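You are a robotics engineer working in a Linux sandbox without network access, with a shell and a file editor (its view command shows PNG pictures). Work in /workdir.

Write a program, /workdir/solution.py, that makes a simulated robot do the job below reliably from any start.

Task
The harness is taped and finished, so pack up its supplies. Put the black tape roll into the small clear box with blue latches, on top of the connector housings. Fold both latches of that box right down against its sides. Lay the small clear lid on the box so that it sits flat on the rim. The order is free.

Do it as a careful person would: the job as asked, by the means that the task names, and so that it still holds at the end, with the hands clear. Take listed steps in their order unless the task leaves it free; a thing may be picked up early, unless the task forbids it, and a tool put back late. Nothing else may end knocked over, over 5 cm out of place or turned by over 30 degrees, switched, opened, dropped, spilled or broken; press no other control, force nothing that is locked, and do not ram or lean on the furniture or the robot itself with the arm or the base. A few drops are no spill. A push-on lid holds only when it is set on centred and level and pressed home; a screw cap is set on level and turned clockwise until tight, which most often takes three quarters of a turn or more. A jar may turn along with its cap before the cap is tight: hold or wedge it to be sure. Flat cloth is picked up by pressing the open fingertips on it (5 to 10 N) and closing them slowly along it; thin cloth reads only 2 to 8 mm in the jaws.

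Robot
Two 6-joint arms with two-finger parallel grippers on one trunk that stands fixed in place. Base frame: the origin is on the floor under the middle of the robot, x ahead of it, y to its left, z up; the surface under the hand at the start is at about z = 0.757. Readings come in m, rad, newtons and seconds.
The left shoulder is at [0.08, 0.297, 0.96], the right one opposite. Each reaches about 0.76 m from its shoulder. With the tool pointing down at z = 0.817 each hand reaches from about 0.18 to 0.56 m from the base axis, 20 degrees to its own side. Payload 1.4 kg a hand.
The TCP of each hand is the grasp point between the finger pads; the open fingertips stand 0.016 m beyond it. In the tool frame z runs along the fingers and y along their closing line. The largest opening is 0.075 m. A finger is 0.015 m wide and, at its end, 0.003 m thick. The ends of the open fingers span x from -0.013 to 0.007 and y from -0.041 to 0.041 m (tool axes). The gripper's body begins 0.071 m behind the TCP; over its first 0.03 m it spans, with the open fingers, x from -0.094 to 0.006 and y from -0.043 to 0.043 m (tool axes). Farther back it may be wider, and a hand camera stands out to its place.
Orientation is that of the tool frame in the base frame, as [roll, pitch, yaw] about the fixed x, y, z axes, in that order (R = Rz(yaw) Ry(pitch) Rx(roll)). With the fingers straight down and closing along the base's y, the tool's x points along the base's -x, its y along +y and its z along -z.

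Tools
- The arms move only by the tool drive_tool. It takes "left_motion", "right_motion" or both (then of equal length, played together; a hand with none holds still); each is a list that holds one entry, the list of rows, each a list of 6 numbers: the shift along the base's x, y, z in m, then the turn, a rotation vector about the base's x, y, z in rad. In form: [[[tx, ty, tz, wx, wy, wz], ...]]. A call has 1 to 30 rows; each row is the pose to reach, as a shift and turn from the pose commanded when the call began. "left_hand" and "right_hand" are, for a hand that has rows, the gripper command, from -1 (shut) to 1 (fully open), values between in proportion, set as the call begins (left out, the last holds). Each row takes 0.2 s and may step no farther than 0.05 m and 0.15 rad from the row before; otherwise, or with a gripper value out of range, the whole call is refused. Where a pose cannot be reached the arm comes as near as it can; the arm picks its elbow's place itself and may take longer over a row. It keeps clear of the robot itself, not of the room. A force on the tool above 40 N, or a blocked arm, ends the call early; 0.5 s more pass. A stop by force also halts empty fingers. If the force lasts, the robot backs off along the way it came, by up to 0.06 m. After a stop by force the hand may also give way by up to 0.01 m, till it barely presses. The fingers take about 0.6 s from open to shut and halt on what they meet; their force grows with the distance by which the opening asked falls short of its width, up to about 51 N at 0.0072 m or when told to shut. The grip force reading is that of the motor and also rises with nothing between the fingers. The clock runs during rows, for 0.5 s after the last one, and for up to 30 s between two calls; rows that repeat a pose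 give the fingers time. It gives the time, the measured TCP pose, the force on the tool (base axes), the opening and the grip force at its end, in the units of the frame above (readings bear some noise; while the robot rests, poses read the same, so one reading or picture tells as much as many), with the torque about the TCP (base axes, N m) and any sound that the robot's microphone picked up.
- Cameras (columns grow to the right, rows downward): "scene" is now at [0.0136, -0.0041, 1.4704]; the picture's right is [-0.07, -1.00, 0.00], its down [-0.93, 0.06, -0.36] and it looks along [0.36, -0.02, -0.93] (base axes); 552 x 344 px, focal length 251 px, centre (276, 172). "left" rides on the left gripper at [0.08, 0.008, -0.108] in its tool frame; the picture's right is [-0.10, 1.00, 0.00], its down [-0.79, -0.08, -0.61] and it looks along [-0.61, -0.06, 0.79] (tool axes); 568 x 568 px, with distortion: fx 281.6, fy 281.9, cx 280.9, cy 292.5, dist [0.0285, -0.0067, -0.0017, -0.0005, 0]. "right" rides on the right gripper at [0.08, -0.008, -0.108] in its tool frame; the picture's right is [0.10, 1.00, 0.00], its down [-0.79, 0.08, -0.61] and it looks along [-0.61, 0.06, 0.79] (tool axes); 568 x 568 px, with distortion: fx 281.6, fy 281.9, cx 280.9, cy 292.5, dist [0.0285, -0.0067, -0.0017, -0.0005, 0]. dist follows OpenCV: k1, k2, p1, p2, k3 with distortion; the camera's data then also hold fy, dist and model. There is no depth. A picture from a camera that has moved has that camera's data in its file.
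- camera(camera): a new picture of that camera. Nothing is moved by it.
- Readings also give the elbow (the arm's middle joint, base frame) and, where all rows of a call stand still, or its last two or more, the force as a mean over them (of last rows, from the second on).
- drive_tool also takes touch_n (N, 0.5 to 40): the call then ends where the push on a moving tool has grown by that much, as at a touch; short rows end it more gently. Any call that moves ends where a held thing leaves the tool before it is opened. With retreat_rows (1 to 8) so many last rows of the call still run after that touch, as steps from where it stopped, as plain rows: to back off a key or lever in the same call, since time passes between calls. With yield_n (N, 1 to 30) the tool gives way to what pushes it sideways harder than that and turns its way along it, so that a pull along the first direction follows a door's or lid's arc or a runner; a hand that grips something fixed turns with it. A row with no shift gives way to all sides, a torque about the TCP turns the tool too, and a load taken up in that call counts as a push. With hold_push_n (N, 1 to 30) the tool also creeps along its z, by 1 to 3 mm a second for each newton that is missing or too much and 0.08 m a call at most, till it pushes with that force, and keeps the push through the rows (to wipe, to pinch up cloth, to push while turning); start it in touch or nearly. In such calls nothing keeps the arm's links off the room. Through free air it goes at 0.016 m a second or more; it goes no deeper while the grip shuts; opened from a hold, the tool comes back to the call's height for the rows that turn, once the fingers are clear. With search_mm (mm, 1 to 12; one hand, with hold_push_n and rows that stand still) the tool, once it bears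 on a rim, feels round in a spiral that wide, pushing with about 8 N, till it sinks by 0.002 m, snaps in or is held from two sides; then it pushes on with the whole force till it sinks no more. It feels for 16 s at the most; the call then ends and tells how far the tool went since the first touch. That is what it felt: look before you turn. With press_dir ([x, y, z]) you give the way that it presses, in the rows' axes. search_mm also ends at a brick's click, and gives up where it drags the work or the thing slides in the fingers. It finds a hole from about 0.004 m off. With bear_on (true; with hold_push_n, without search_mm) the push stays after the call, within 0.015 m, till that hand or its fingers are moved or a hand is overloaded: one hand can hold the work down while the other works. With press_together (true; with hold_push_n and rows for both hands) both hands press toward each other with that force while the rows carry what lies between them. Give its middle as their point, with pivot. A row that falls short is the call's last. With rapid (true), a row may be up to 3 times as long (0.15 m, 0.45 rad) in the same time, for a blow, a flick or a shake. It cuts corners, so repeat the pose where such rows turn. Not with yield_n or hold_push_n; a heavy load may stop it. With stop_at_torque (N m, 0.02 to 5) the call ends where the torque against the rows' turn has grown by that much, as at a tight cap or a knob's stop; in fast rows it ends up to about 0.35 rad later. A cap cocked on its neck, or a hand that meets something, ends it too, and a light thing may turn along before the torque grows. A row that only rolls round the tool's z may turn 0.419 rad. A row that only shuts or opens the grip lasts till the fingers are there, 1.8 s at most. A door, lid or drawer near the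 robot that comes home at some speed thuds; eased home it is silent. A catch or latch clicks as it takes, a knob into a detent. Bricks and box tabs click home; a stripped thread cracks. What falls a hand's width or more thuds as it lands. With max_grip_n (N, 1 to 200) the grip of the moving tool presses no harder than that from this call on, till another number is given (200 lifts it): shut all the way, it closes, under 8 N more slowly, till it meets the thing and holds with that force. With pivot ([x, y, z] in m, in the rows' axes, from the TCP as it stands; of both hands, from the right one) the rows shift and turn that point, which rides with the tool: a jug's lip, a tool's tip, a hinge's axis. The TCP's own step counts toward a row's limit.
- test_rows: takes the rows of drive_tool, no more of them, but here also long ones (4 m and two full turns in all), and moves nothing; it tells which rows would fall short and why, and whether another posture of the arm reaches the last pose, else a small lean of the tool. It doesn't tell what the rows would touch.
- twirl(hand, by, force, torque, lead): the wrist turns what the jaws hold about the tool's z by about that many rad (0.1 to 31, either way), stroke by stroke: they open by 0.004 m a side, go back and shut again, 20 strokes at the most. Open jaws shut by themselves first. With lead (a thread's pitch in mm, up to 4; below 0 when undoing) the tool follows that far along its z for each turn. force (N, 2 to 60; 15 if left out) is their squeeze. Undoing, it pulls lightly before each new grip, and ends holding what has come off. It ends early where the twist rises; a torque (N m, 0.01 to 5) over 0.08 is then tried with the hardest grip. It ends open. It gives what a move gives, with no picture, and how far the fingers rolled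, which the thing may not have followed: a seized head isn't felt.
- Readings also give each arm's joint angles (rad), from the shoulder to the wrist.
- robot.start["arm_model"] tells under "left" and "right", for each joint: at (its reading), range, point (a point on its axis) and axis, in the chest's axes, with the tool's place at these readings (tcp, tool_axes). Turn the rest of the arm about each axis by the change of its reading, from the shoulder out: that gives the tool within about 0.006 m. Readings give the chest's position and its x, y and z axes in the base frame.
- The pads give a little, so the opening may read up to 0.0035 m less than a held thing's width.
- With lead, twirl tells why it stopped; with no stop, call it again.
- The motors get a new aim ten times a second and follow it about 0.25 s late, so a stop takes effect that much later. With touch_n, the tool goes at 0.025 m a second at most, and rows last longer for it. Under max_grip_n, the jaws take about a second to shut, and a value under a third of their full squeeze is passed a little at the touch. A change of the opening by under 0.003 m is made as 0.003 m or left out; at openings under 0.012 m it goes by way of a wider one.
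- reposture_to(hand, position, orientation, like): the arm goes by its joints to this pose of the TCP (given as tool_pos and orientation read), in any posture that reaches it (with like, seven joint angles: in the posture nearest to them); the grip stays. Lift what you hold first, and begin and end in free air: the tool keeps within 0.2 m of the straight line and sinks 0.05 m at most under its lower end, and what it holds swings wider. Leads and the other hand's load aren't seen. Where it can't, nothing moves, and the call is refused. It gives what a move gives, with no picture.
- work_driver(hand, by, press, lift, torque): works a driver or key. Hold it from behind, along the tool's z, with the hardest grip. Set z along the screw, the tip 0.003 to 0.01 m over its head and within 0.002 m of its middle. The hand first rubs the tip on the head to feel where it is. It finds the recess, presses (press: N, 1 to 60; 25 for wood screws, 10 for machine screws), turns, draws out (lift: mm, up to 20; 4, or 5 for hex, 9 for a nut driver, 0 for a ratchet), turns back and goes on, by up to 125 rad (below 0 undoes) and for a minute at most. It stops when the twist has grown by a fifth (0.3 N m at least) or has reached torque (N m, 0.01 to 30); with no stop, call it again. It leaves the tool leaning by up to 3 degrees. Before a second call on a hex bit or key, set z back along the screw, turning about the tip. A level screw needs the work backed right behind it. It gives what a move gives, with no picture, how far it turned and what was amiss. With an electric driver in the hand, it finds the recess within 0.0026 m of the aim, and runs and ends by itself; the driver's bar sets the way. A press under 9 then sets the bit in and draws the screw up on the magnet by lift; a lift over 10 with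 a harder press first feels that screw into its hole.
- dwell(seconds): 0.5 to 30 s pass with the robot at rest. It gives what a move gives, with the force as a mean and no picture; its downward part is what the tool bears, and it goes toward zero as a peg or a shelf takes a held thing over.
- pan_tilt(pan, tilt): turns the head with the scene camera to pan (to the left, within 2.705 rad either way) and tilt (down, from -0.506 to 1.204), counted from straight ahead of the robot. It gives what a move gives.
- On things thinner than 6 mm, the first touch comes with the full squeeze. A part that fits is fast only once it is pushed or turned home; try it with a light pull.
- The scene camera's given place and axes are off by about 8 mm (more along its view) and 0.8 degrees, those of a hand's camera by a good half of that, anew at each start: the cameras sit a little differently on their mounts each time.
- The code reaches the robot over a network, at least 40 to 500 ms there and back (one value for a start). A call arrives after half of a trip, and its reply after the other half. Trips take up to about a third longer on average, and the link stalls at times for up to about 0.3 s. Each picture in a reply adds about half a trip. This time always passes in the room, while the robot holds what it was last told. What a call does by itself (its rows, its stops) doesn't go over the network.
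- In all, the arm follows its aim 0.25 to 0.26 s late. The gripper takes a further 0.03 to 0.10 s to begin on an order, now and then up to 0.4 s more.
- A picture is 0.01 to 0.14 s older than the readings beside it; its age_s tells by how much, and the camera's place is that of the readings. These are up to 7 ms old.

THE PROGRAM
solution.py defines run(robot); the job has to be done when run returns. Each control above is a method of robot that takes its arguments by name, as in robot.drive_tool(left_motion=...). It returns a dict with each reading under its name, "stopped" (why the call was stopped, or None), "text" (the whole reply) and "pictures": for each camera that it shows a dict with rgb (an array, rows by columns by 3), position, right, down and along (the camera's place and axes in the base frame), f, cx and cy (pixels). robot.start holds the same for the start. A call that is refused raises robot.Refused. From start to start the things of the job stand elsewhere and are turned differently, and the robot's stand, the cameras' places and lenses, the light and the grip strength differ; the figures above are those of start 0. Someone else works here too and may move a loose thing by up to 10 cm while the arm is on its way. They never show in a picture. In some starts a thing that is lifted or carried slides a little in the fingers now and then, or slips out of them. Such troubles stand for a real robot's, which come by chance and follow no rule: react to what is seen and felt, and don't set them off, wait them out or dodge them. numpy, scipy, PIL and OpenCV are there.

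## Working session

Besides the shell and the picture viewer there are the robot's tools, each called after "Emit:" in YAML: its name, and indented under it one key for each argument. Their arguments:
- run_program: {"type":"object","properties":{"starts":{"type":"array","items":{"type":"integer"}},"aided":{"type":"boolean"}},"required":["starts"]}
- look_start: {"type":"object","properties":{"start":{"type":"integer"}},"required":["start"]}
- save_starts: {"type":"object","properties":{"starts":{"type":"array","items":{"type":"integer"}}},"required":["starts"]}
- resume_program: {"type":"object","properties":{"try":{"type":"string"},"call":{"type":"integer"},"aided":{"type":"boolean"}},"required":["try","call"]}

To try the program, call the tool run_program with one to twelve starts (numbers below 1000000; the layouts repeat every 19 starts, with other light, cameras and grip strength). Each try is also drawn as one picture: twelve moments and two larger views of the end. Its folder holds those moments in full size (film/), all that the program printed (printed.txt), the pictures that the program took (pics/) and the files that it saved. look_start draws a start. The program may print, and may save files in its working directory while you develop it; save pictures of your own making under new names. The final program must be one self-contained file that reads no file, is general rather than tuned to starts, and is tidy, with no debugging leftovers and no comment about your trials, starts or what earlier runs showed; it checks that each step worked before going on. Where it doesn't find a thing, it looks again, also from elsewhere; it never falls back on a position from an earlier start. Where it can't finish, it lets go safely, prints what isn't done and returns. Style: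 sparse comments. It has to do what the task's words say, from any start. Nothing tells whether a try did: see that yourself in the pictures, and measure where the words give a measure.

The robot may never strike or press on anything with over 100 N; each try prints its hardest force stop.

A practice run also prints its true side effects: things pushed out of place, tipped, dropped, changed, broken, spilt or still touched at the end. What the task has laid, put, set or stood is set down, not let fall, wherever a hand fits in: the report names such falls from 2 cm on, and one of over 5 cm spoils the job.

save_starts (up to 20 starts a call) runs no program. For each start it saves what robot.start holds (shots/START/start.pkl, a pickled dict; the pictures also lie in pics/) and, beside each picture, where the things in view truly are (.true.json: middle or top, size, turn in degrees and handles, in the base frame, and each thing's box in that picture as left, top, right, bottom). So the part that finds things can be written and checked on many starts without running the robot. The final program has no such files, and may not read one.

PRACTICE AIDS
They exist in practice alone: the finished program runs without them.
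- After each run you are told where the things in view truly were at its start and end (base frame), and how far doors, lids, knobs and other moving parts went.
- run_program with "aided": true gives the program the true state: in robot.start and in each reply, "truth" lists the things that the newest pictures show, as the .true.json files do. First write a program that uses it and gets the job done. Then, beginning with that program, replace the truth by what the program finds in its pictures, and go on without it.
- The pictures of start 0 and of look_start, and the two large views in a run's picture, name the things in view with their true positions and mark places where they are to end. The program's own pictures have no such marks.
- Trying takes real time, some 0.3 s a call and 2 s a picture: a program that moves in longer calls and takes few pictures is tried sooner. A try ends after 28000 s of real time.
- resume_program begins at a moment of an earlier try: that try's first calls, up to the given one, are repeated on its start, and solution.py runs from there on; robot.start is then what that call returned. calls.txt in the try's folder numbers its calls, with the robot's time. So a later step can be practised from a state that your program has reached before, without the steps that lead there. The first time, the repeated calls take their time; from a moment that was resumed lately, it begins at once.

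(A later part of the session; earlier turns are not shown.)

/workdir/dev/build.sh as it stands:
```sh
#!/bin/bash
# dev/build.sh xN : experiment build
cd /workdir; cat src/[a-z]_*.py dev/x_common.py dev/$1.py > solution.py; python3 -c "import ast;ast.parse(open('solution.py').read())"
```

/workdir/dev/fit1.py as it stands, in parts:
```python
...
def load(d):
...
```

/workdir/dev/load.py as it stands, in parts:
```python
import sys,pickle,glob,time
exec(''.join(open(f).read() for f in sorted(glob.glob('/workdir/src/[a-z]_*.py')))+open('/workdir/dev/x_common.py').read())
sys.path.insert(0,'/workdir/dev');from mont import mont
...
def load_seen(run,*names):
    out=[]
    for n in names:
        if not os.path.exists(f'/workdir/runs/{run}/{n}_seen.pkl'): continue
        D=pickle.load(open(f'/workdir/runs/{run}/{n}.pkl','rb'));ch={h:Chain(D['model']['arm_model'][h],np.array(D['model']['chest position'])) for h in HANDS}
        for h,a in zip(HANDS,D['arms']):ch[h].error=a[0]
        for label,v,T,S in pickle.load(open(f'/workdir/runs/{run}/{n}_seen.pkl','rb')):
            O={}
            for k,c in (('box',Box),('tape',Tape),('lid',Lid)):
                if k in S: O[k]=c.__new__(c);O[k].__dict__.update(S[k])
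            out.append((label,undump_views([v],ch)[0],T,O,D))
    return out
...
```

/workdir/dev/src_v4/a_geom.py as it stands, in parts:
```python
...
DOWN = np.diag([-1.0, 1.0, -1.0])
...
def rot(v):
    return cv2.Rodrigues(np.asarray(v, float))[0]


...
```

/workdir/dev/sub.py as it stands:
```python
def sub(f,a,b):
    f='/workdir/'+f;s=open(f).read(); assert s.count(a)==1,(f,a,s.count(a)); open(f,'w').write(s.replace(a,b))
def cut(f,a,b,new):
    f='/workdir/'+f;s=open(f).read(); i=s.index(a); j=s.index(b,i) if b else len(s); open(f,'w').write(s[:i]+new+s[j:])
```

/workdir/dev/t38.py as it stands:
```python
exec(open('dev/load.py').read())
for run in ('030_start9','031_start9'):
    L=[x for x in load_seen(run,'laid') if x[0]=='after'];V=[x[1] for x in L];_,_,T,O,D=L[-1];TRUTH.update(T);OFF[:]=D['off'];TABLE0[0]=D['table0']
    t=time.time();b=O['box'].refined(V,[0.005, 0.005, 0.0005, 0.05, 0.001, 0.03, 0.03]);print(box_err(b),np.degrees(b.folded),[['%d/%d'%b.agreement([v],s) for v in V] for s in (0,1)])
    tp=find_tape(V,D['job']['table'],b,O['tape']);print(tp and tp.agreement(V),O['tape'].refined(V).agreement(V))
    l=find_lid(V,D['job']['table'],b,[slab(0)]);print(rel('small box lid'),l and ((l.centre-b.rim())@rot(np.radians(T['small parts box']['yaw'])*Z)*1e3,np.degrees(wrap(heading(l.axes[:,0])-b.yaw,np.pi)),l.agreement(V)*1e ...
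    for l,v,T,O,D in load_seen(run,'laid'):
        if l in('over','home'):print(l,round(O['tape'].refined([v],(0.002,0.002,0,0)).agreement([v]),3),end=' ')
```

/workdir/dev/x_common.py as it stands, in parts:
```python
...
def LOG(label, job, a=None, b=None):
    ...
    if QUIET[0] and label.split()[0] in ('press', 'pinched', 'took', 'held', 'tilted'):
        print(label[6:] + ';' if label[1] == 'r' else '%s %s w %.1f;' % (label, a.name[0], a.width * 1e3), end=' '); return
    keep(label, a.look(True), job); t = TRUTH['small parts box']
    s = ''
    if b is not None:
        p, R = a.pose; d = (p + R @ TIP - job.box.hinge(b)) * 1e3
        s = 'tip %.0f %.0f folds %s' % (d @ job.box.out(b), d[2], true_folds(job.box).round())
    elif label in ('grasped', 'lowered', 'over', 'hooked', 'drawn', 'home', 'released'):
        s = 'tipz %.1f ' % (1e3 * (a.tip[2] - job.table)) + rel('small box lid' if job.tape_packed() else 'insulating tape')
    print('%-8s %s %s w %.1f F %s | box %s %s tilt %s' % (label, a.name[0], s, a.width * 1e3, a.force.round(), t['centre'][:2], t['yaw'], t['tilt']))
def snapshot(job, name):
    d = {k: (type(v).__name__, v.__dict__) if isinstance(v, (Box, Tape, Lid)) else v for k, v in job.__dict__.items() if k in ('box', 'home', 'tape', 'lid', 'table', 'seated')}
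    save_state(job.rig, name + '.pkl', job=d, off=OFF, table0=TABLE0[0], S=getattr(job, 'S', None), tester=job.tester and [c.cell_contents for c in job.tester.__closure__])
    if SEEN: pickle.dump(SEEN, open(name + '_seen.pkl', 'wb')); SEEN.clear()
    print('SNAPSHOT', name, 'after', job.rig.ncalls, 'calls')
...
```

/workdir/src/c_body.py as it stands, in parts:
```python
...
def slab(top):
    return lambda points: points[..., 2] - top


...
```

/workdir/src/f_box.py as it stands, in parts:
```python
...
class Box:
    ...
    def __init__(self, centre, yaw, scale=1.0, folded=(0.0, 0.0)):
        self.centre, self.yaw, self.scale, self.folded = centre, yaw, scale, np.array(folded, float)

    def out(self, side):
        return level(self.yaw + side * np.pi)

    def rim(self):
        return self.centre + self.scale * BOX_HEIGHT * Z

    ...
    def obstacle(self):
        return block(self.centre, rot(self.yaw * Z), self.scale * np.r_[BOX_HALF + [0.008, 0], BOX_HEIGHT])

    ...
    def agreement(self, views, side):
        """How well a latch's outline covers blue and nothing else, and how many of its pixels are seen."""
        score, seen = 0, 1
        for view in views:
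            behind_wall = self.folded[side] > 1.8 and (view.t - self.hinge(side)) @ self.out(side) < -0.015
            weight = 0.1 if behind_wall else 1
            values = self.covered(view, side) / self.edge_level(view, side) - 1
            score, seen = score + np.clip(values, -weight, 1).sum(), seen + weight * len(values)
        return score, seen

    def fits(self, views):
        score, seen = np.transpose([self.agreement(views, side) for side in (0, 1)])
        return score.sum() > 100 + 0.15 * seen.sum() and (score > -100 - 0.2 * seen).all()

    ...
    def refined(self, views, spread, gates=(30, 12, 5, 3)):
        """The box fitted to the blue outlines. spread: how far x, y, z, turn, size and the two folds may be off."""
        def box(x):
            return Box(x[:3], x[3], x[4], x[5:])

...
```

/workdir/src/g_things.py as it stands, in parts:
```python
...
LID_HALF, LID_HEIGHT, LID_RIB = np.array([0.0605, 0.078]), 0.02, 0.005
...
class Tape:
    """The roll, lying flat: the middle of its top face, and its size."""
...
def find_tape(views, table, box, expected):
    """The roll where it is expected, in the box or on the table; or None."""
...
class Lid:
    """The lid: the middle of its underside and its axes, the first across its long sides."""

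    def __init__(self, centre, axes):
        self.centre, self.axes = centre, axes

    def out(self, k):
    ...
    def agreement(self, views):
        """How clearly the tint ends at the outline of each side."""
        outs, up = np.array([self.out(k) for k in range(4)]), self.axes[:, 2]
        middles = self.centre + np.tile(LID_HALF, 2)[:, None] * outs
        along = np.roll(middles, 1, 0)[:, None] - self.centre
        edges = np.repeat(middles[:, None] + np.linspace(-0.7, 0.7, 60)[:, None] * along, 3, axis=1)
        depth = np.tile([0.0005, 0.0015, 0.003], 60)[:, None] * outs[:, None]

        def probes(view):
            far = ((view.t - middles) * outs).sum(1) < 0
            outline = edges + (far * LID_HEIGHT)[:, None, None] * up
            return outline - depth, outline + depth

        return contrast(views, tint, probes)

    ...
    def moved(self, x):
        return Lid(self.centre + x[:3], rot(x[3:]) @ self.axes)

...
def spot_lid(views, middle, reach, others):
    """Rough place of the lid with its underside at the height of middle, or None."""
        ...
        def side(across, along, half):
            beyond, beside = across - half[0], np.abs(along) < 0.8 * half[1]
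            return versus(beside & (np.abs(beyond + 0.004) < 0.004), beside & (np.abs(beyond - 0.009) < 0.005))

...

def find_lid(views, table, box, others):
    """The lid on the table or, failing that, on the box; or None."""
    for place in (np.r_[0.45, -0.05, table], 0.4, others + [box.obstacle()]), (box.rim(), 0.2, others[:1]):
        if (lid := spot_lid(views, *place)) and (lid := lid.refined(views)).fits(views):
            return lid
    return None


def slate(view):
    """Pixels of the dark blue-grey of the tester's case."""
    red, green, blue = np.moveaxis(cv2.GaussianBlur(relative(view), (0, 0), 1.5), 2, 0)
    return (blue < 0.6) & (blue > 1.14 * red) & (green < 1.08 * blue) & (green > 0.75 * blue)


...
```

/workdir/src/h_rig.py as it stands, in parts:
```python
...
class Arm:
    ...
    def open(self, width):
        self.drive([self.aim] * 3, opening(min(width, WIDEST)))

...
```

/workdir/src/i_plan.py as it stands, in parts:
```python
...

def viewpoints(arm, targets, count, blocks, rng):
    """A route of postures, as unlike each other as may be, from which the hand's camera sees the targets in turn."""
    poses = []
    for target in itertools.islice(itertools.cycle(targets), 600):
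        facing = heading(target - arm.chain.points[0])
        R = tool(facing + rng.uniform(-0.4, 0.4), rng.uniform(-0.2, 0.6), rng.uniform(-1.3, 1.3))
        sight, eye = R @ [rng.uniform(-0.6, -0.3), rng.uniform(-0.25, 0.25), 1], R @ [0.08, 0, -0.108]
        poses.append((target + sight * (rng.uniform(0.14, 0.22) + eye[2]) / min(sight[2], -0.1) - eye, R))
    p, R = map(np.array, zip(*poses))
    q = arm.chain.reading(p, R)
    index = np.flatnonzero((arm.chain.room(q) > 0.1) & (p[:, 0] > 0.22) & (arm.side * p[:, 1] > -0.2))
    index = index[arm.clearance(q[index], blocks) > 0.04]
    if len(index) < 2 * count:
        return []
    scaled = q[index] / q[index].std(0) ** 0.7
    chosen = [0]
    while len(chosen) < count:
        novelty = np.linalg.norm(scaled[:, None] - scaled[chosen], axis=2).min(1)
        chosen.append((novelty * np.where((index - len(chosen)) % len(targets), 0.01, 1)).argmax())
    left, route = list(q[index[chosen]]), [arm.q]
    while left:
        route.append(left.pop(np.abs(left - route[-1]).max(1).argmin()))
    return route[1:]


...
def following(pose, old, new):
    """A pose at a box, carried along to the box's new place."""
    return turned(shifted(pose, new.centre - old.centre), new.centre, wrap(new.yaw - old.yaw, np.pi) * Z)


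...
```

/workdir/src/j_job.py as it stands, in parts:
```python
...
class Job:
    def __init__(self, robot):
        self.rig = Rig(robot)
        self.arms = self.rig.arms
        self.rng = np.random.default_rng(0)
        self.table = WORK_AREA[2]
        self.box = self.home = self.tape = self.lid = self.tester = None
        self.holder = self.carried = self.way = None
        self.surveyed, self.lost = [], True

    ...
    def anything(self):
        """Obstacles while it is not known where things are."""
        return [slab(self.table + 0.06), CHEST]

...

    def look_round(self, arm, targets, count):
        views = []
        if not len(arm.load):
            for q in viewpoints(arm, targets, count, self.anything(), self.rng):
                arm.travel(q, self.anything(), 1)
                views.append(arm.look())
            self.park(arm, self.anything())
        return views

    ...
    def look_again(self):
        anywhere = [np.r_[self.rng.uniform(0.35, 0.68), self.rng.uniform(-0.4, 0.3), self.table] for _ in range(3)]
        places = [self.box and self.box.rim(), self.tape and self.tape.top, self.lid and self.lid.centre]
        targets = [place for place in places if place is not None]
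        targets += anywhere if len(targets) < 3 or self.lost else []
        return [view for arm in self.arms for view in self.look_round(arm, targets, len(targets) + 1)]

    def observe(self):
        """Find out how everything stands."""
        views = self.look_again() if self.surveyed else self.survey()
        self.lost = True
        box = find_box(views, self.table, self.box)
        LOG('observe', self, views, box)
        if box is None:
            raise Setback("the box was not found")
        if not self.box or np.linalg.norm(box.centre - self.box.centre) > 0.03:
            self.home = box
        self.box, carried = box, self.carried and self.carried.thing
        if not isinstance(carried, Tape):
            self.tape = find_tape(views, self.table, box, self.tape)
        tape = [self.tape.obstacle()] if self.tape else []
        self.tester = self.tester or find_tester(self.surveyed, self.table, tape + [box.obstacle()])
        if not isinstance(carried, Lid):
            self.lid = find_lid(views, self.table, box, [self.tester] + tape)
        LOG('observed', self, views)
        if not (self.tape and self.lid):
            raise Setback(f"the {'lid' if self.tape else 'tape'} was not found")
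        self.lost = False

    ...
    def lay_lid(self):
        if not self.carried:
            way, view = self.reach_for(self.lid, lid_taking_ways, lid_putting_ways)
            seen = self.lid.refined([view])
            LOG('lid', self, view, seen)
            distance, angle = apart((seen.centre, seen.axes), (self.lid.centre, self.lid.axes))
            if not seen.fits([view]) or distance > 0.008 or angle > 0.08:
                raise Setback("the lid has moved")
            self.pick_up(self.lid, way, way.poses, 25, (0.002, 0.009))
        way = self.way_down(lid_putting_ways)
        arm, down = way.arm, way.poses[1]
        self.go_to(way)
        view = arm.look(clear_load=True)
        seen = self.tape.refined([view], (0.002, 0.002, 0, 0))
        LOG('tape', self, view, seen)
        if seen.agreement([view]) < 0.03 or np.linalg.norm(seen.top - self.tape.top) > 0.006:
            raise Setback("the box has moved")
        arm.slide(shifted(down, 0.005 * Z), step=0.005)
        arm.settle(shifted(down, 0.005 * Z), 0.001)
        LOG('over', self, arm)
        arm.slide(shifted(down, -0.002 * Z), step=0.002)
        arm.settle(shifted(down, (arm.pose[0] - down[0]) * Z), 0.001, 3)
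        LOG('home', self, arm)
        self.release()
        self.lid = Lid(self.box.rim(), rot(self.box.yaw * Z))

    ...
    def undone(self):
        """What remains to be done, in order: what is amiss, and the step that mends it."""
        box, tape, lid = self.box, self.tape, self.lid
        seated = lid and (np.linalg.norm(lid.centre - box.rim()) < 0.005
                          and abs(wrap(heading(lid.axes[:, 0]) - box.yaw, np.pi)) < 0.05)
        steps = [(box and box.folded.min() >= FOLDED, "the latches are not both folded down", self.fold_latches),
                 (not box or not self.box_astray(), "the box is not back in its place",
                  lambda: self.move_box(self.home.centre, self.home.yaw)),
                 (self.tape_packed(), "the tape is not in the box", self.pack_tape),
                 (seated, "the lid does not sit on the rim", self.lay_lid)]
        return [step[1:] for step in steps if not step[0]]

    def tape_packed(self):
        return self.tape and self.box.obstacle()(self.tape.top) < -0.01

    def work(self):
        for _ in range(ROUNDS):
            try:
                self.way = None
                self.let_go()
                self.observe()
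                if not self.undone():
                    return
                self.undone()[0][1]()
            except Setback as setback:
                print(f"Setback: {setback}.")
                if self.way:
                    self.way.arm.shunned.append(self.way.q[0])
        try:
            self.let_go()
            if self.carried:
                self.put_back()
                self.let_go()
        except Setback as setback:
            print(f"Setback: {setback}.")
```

View /workdir/dev/a.png

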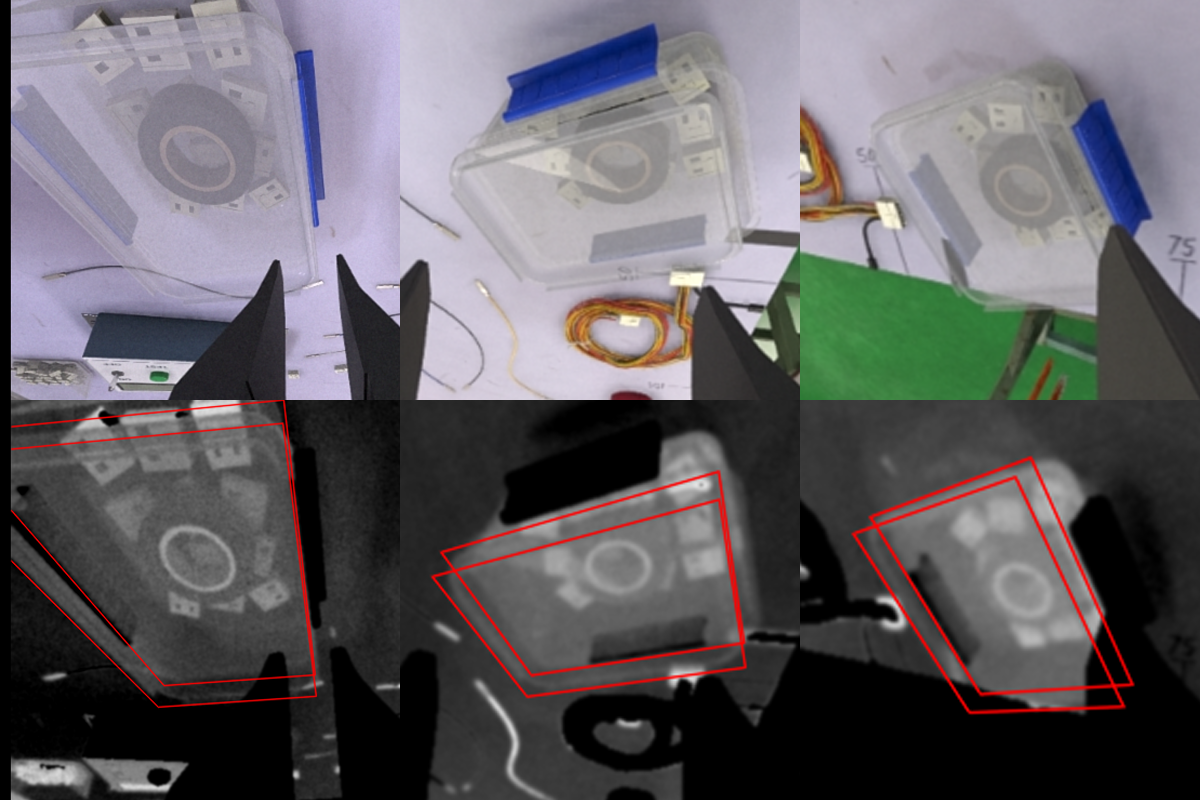

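```bash
cd /workdir; export OMP_NUM_THREADS=1 OPENBLAS_NUM_THREADS=1; python3 - <<'EOF'
exec(open('/workdir/dev/sub.py').read())
f='src/f_box.py'
sub(f,"            weight = 0.1 if behind_wall else 1\n","            weight = 0 if behind_wall else 1\n")
f='src/g_things.py'
sub(f,'''    def __init__(self, centre, axes):
        self.centre, self.axes = centre, axes
''','''    def __init__(self, centre, axes, on_box=False):
        self.centre, self.axes, self.on_box = centre, axes, on_box
''')
sub(f,'''        """How clearly the tint ends at the outline of each side."""''','''        """How clearly the tint ends at the outline of each side. On the box, only the far sides stand out."""''')
sub(f,'''            outline = edges + (far * LID_HEIGHT)[:, None, None] * up
''','''            outline = edges + np.where(far, LID_HEIGHT, np.nan if self.on_box else 0)[:, None, None] * up
''')
sub(f,"rot(x[3:]) @ self.axes)","rot(x[3:]) @ self.axes, self.on_box)")
cut(f,'def find_lid(','def slate(','''def spot_lid_on_box(views, box):
    offsets, best = np.arange(-0.036, 0.037, 0.002), (-np.inf, None)
    for turn in np.arange(-0.36, 0.37, 0.04):
        axes = rot((box.yaw + turn) * Z)
        scores = np.array([Lid(box.rim() + axes @ [d, d, 0], axes, True).agreement(views) for d in offsets])
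        scores = scores[:, :2] + scores[:, 2:] - 0.15 * np.abs(offsets)[:, None]
        if scores.max(0).sum() > best[0]:
            best = scores.max(0).sum(), Lid(box.rim() + axes[:, :2] @ offsets[scores.argmax(0)], axes, True)
    return best[1]


def find_lid(views, table, box, others, expected):
    """The lid on the table or on the box, or None."""
    searches = [lambda: spot_lid(views, np.r_[0.45, -0.05, table], 0.4, others + [box.obstacle()]),
                lambda: spot_lid_on_box(views, box)]
    for search in searches[::-1 if expected and expected.on_box else 1]:
        if (lid := search()) and (lid := lid.refined(views)).fits(views):
            return lid
    return None


''')
f='src/j_job.py'
sub(f,'''        self.box, carried = box, self.carried and self.carried.thing
        if not isinstance(carried, Tape):
            self.tape = find_tape(views, self.table, box, self.tape)
''','''        old, self.box, carried = self.box, box, self.carried and self.carried.thing
        if self.packed:
            self.tape = Tape(following((self.tape.top, DOWN), old, box)[0], self.tape.scale)
        elif not isinstance(carried, Tape):
            self.tape = find_tape(views, self.table, box, self.tape)
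            self.packed = self.tape and box.obstacle()(self.tape.top) < -0.01
''')
sub(f,"[self.tester] + tape)","[self.tester] + tape, self.lid)")
sub(f,"self.surveyed, self.lost = [], True","self.surveyed, self.lost, self.packed = [], True, False")
sub(f,"(self.tape_packed(), ","(self.packed, ")
cut(f,"    def tape_packed(self):","    def work(","")
sub(f,"rot(self.box.yaw * Z))","rot(self.box.yaw * Z), True)")
sub(f,"            if not seen.fits([view]) or distance > 0.008 or angle > 0.08:","            if not self.lid.on_box and not (seen.fits([view]) and distance < 0.008 and angle < 0.08):")
sub('dev/x_common.py',"job.tape_packed()","job.packed")
sub('dev/x_common.py',"'table', 'seated')","'table', 'packed')")
sub('dev/load.py',"O[k]=c.__new__(c);","O[k]=c.__new__(c);O[k].on_box=False;")
sub('dev/t38.py',"[slab(0)])","[slab(0)],Lid(0,0,True))")
EOF
python3 dev/t38.py; bash dev/build.sh x12
```

```text
err -0 -1 0.2 [179.6 179.3] [['0/1', '0/1', '4/1', '0/1'], ['918/1028', '2430/2700', '813/1035', '992/1173']]
None 0.032299142221030995
 lid -4 8 z 65 yaw 0 tilt 0 None 1.8048171997070312
over 0.091 home 0.069 home 0.065 err -1 -1 0.1 [179.6 179.5] [['0/1', '0/1', '10/1', '0/1'], ['932/1004', '2422/2761', '837/1033', '981/1108']]
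None 0.03151782743726561
 lid -2 10 z 65 yaw -1 tilt 0 None 1.688805103302002
over 0.091 home 0.069 home 0.065 home 0.063 home 0.063 
```

```bash
cd /workdir; export OMP_NUM_THREADS=1 OPENBLAS_NUM_THREADS=1; python3 - <<'EOF'
exec(open('/workdir/dev/sub.py').read())
f='src/i_plan.py'
sub(f,"def viewpoints(arm, targets, count, blocks, rng):","def viewpoints(arm, targets, count, blocks, rng, steep):")
sub(f,"rng.uniform(-0.2, 0.6), rng","rng.uniform(-0.2, 0.6) - 0.35 * steep, rng")
sub(f,"        sight, eye = R @ [rng.uniform(-0.6, -0.3), rng.uniform(-0.25, 0.25), 1], R @ [0.08, 0, -0.108]\n","        sight = R @ [rng.uniform(-0.6, -0.3) + 0.15 * steep, rng.uniform(-0.25, 0.25), 1]\n        eye = R @ [0.08, 0, -0.108]\n")
f='src/j_job.py'
sub(f,"def look_round(self, arm, targets, count):","def look_round(self, arm, targets, count, steep=False):")
sub(f,"self.anything(), self.rng):","self.anything(), self.rng, steep):")
sub(f,"self.look_round(arm, targets, len(targets) + 1)]","self.look_round(arm, targets, len(targets) + 1, not self.lost)]")
sub(f,"self.box and self.box.rim(), self.tape and self.tape.top, self.lid and self.lid.centre]\n        targets = [place for place in places if place is not None]","self.box and self.box.centre, self.tape and self.tape.top, self.lid and self.lid.centre]\n        targets = [np.r_[place[:2], self.table + 0.01] for place in places if place is not None]")
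EOF
bash dev/build.sh x12
```

```text
(no output)
```

Emit:
run_program:
  starts: [0,1,7]
  aided: true

```text
start 0: the program ran to its end; ended at 1510 s after 725 calls; force stops 0; side effects: none; picture: runs/033_start0/film.png
truly, at the start (base frame, m): left latch of the small parts box middle [0.498, 0.196, 0.821], turned to 180.0 degrees (shut 0.0, open 180.0); right latch of the small parts box middle [0.424, 0.094, 0.821], turned to 180.0 degrees (shut 0.0, open 180.0); insulating tape middle [0.48, -0.212, 0.766], turned 19.0 degrees; small parts box middle [0.461, 0.145, 0.785], turned -126.0 degrees; small box lid middle [0.388, -0.03, 0.767], turned 120.0 degrees; small box rim top [0.461, 0.145, 0.812], turned -126.0 degrees; connector housing middle [0.423, 0.172, 0.766], turned 141.0 degrees; connector housing middle [0.406, 0.147, 0.766], turned 162.0 degrees; connector housing middle [0.441, 0.197, 0.766], turned -125.0 degrees; connector housing middle [0.448, 0.154, 0.766], turned -107.0 degrees; connector housing middle [0.43, 0.13, 0.766], turned -27.0 degrees; connector housing middle [0.466, 0.179, 0.766], turned 123.0 degrees; connector housing middle [0.473, 0.136, 0.766], turned -126.0 degrees; connector housing middle [0.455, 0.112, 0.766], turned -17.0 degrees; connector housing middle [0.491, 0.161, 0.766], turned 32.0 degrees; small black harness plug middle [0.504, 0.304, 0.76], turned 137.0 degrees
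truly, at the end (base frame, m): left latch of the small parts box middle [0.5, 0.198, 0.792], turned to -0.0 degrees (shut 0.0, open 180.0); right latch of the small parts box middle [0.423, 0.093, 0.792], turned to -0.0 degrees (shut 0.0, open 180.0); insulating tape middle [0.463, 0.147, 0.78], turned 18.0 degrees; small parts box middle [0.462, 0.146, 0.785], turned -126.0 degrees; small box lid middle [0.453, 0.153, 0.822], turned 53.0 degrees; small box rim top [0.462, 0.146, 0.812], turned -126.0 degrees
truly, parts that move: left latch of the small parts box turns from 0 (shut) to 180 (open) degrees: 180 at the start, -0 to 180 on the way, -0 at the end; right latch of the small parts box turns from 0 (shut) to 180 (open) degrees: 180 at the start, -0 to 180 on the way, -0 at the end; tester power switch turns from -22 (shut) to 22 (open) degrees: -22 at the start, -22 to -22 on the way, -22 at the end; test button slides from 0 (shut) to 4 (open) mm: -0 at the start, -0 to -0 on the way, -0 at the end
['Setback: the lid was not found.', 'Setback: the lid was not found.', 'Setback: the lid was not found.', 'Setback: a thing is out of reach.', 'Setback: the lid was not found.', 'Setback: the lid was not found.', 'Setback: the lid was not found.', 'Setback: the lid was not found.', 'Setback: the lid was not found.'] ['the lid does not sit on the rim']  lid -0 -11 z 65 yaw -1 tilt 0

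start 1: the program ran to its end; ended at 1335 s after 688 calls; force stops 0; side effects: none; picture: runs/033_start1/film.png
truly, at the start (base frame, m): left latch of the small parts box middle [0.555, 0.182, 0.825], turned to 180.0 degrees (shut 0.0, open 180.0); right latch of the small parts box middle [0.436, 0.222, 0.825], turned to 180.0 degrees (shut 0.0, open 180.0); insulating tape middle [0.665, -0.026, 0.77], turned 11.0 degrees; small parts box middle [0.495, 0.202, 0.789], turned 161.0 degrees; small box lid middle [0.339, 0.052, 0.771], turned 57.0 degrees; small box rim top [0.495, 0.202, 0.816], turned 161.0 degrees; connector housing middle [0.481, 0.255, 0.77], turned 90.0 degrees; connector housing middle [0.471, 0.226, 0.77], turned -100.0 degrees; connector housing middle [0.462, 0.198, 0.77], turned -90.0 degrees; connector housing middle [0.452, 0.169, 0.77], turned 138.0 degrees; connector housing middle [0.51, 0.246, 0.77], turned 68.0 degrees; connector housing middle [0.5, 0.217, 0.77], turned -180.0 degrees; connector housing middle [0.491, 0.188, 0.77], turned 161.0 degrees; connector housing middle [0.481, 0.159, 0.77], turned -130.0 degrees; connector housing middle [0.539, 0.236, 0.77], turned 162.0 degrees; small black harness plug middle [0.546, 0.379, 0.764], turned 136.0 degrees
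truly, at the end (base frame, m): left latch of the small parts box middle [0.561, 0.181, 0.796], turned to -0.0 degrees (shut 0.0, open 180.0); right latch of the small parts box middle [0.438, 0.223, 0.796], turned to -0.0 degrees (shut 0.0, open 180.0); insulating tape middle [0.498, 0.202, 0.784], turned -2.0 degrees; small parts box middle [0.499, 0.202, 0.789], turned 161.0 degrees; small box lid middle [0.498, 0.201, 0.826], turned -19.0 degrees; small box rim top [0.499, 0.202, 0.816], turned 161.0 degrees
truly, parts that move: left latch of the small parts box turns from 0 (shut) to 180 (open) degrees: 180 at the start, 0 to 180 on the way, -0 at the end; right latch of the small parts box turns from 0 (shut) to 180 (open) degrees: 180 at the start, -0 to 180 on the way, -0 at the end; tester power switch turns from -22 (shut) to 22 (open) degrees: -22 at the start, -22 to -22 on the way, -22 at the end; test button slides from 0 (shut) to 4 (open) mm: -0 at the start, -0 to -0 on the way, -0 at the end
['Setback: the right arm was stopped: out of reach.', 'Setback: the box is not as it was expected.', 'Setback: the lid has moved.', 'Setback: the lid was not found.', 'Setback: the lid has moved.', 'Setback: the lid was not found.', 'Setback: the lid was not found.', 'Setback: the left arm was stopped: out of reach.', 'Setback: the lid was not found.', 'Setback: the lid was not found.', 'Setback: the lid was not found.'] ['the lid does not sit on the rim']  lid 1 1 z 65 yaw 0 tilt 0

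start 7: the program crashed; ended at 1162 s after 552 calls; force stops 0; side effects: small box was pushed out of place; small lid is still touched; picture: runs/033_start7/film.png
truly, at the start (base frame, m): left latch of the small parts box middle [0.632, -0.07, 0.819], turned to 180.0 degrees (shut 0.0, open 180.0); right latch of the small parts box middle [0.531, 0.005, 0.819], turned to 180.0 degrees (shut 0.0, open 180.0); insulating tape middle [0.591, -0.216, 0.764], turned 13.0 degrees; small parts box middle [0.582, -0.033, 0.783], turned 143.0 degrees; small box lid middle [0.342, -0.174, 0.765], turned 113.0 degrees; small box rim top [0.582, -0.033, 0.81], turned 143.0 degrees; connector housing middle [0.53, -0.051, 0.764], turned 120.0 degrees; grey lead terminal farther from the olive bench middle [0.516, -0.263, 0.757], turned 160.0 degrees; connector housing middle [0.554, -0.069, 0.764], turned -148.0 degrees; connector housing middle [0.548, -0.027, 0.764], turned -108.0 degrees; connector housing middle [0.579, -0.088, 0.764], turned -103.0 degrees; connector housing middle [0.572, -0.045, 0.764], turned 143.0 degrees; connector housing middle [0.566, -0.002, 0.764], turned -118.0 degrees; connector housing middle [0.597, -0.063, 0.764], turned -59.0 degrees; connector housing middle [0.591, -0.02, 0.764], turned 162.0 degrees; grey lead middle [0.611, -0.169, 0.756]
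truly, at the end (base frame, m): left latch of the small parts box middle [0.707, -0.114, 0.794], turned to -0.0 degrees (shut 0.0, open 180.0); right latch of the small parts box middle [0.594, -0.049, 0.79], turned to -0.0 degrees (shut 0.0, open 180.0); insulating tape middle [0.664, -0.086, 0.778], turned 31.0 degrees; small parts box middle [0.651, -0.082, 0.785], turned 150.0 degrees; small box lid middle [0.647, -0.086, 0.847], turned -30.0 degrees; small box rim top [0.65, -0.082, 0.812], turned 150.0 degrees; connector housing middle [0.592, -0.107, 0.774], turned 147.0 degrees; connector housing middle [0.615, -0.121, 0.765], turned -101.0 degrees; connector housing middle [0.594, -0.107, 0.764], turned 148.0 degrees; connector housing middle [0.643, -0.125, 0.766], turned -16.0 degrees; grey lead middle [0.611, -0.168, 0.756]; connector housing middle [0.631, -0.099, 0.766], turned -33.0 degrees; connector housing middle [0.611, -0.083, 0.765], turned -124.0 degrees; connector housing middle [0.617, -0.068, 0.774], turned 59.0 degrees; connector housing middle [0.643, -0.078, 0.766], turned 147.0 degrees; connector housing middle [0.628, -0.053, 0.765], turned -120.0 degrees
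truly, parts that move: left latch of the small parts box turns from 0 (shut) to 180 (open) degrees: 180 at the start, -0 to 180 on the way, -0 at the end; right latch of the small parts box turns from 0 (shut) to 180 (open) degrees: 180 at the start, -0 to 180 on the way, -0 at the end; tester power switch turns from -22 (shut) to 22 (open) degrees: -22 at the start, -22 to -22 on the way, -22 at the end; test button slides from 0 (shut) to 4 (open) mm: -0 at the start, -0 to -0 on the way, -0 at the end
Traceback (most recent call last):
  File "solution.py", line 2034, in run
    job.work()
    ~~~~~~~~^^
  File "solution.py", line 1876, in work
    self.observe()
    ~~~~~~~~~~~~^^
  File "solution.py", line 1576, in observe
    box = find_box(views, self.table, self.box)
  File "solution.py", line 799, in find_box
    if box := spot_box(views, table, folded):
              ~~~~~~~~^^^^^^^^^^^^^^^^^^^^^^
  File "solution.py", line 785, in spot_box
    score, offset, yaw = best_match(latches, 0.003, np.arange(0, np.pi * (1 + (np.ptp(folded) > 0.3)), 0.06))
                         ~~~~~~~~~~^^^^^^^^^^^^^^^^^^^^^^^^^^^^^^^^^^^^^^^^^^^^^^^^^^^^^^^^^^^^^^^^^^^^^^^^^^
  File "solution.py", line 663, in best_match
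    scores = np.min([cv2.filter2D(image.astype(np.float32), -1, kernel.astype(np.float32),
                     ~~~~~~~~~~~~^^^^^^^^^^^^^^^^^^^^^^^^^^^^^^^^^^^^^^^^^^^^^^^^^^^^^^^^^
cv2.error: OpenCV(4.12.0) :-1: error: (-5:Bad argument) in function 'filter2D'
> Overload resolution failed:
>  - src is not a numpy array, neither a scalar
>  - Expected Ptr<cv::UMat> for argument 'src'
```

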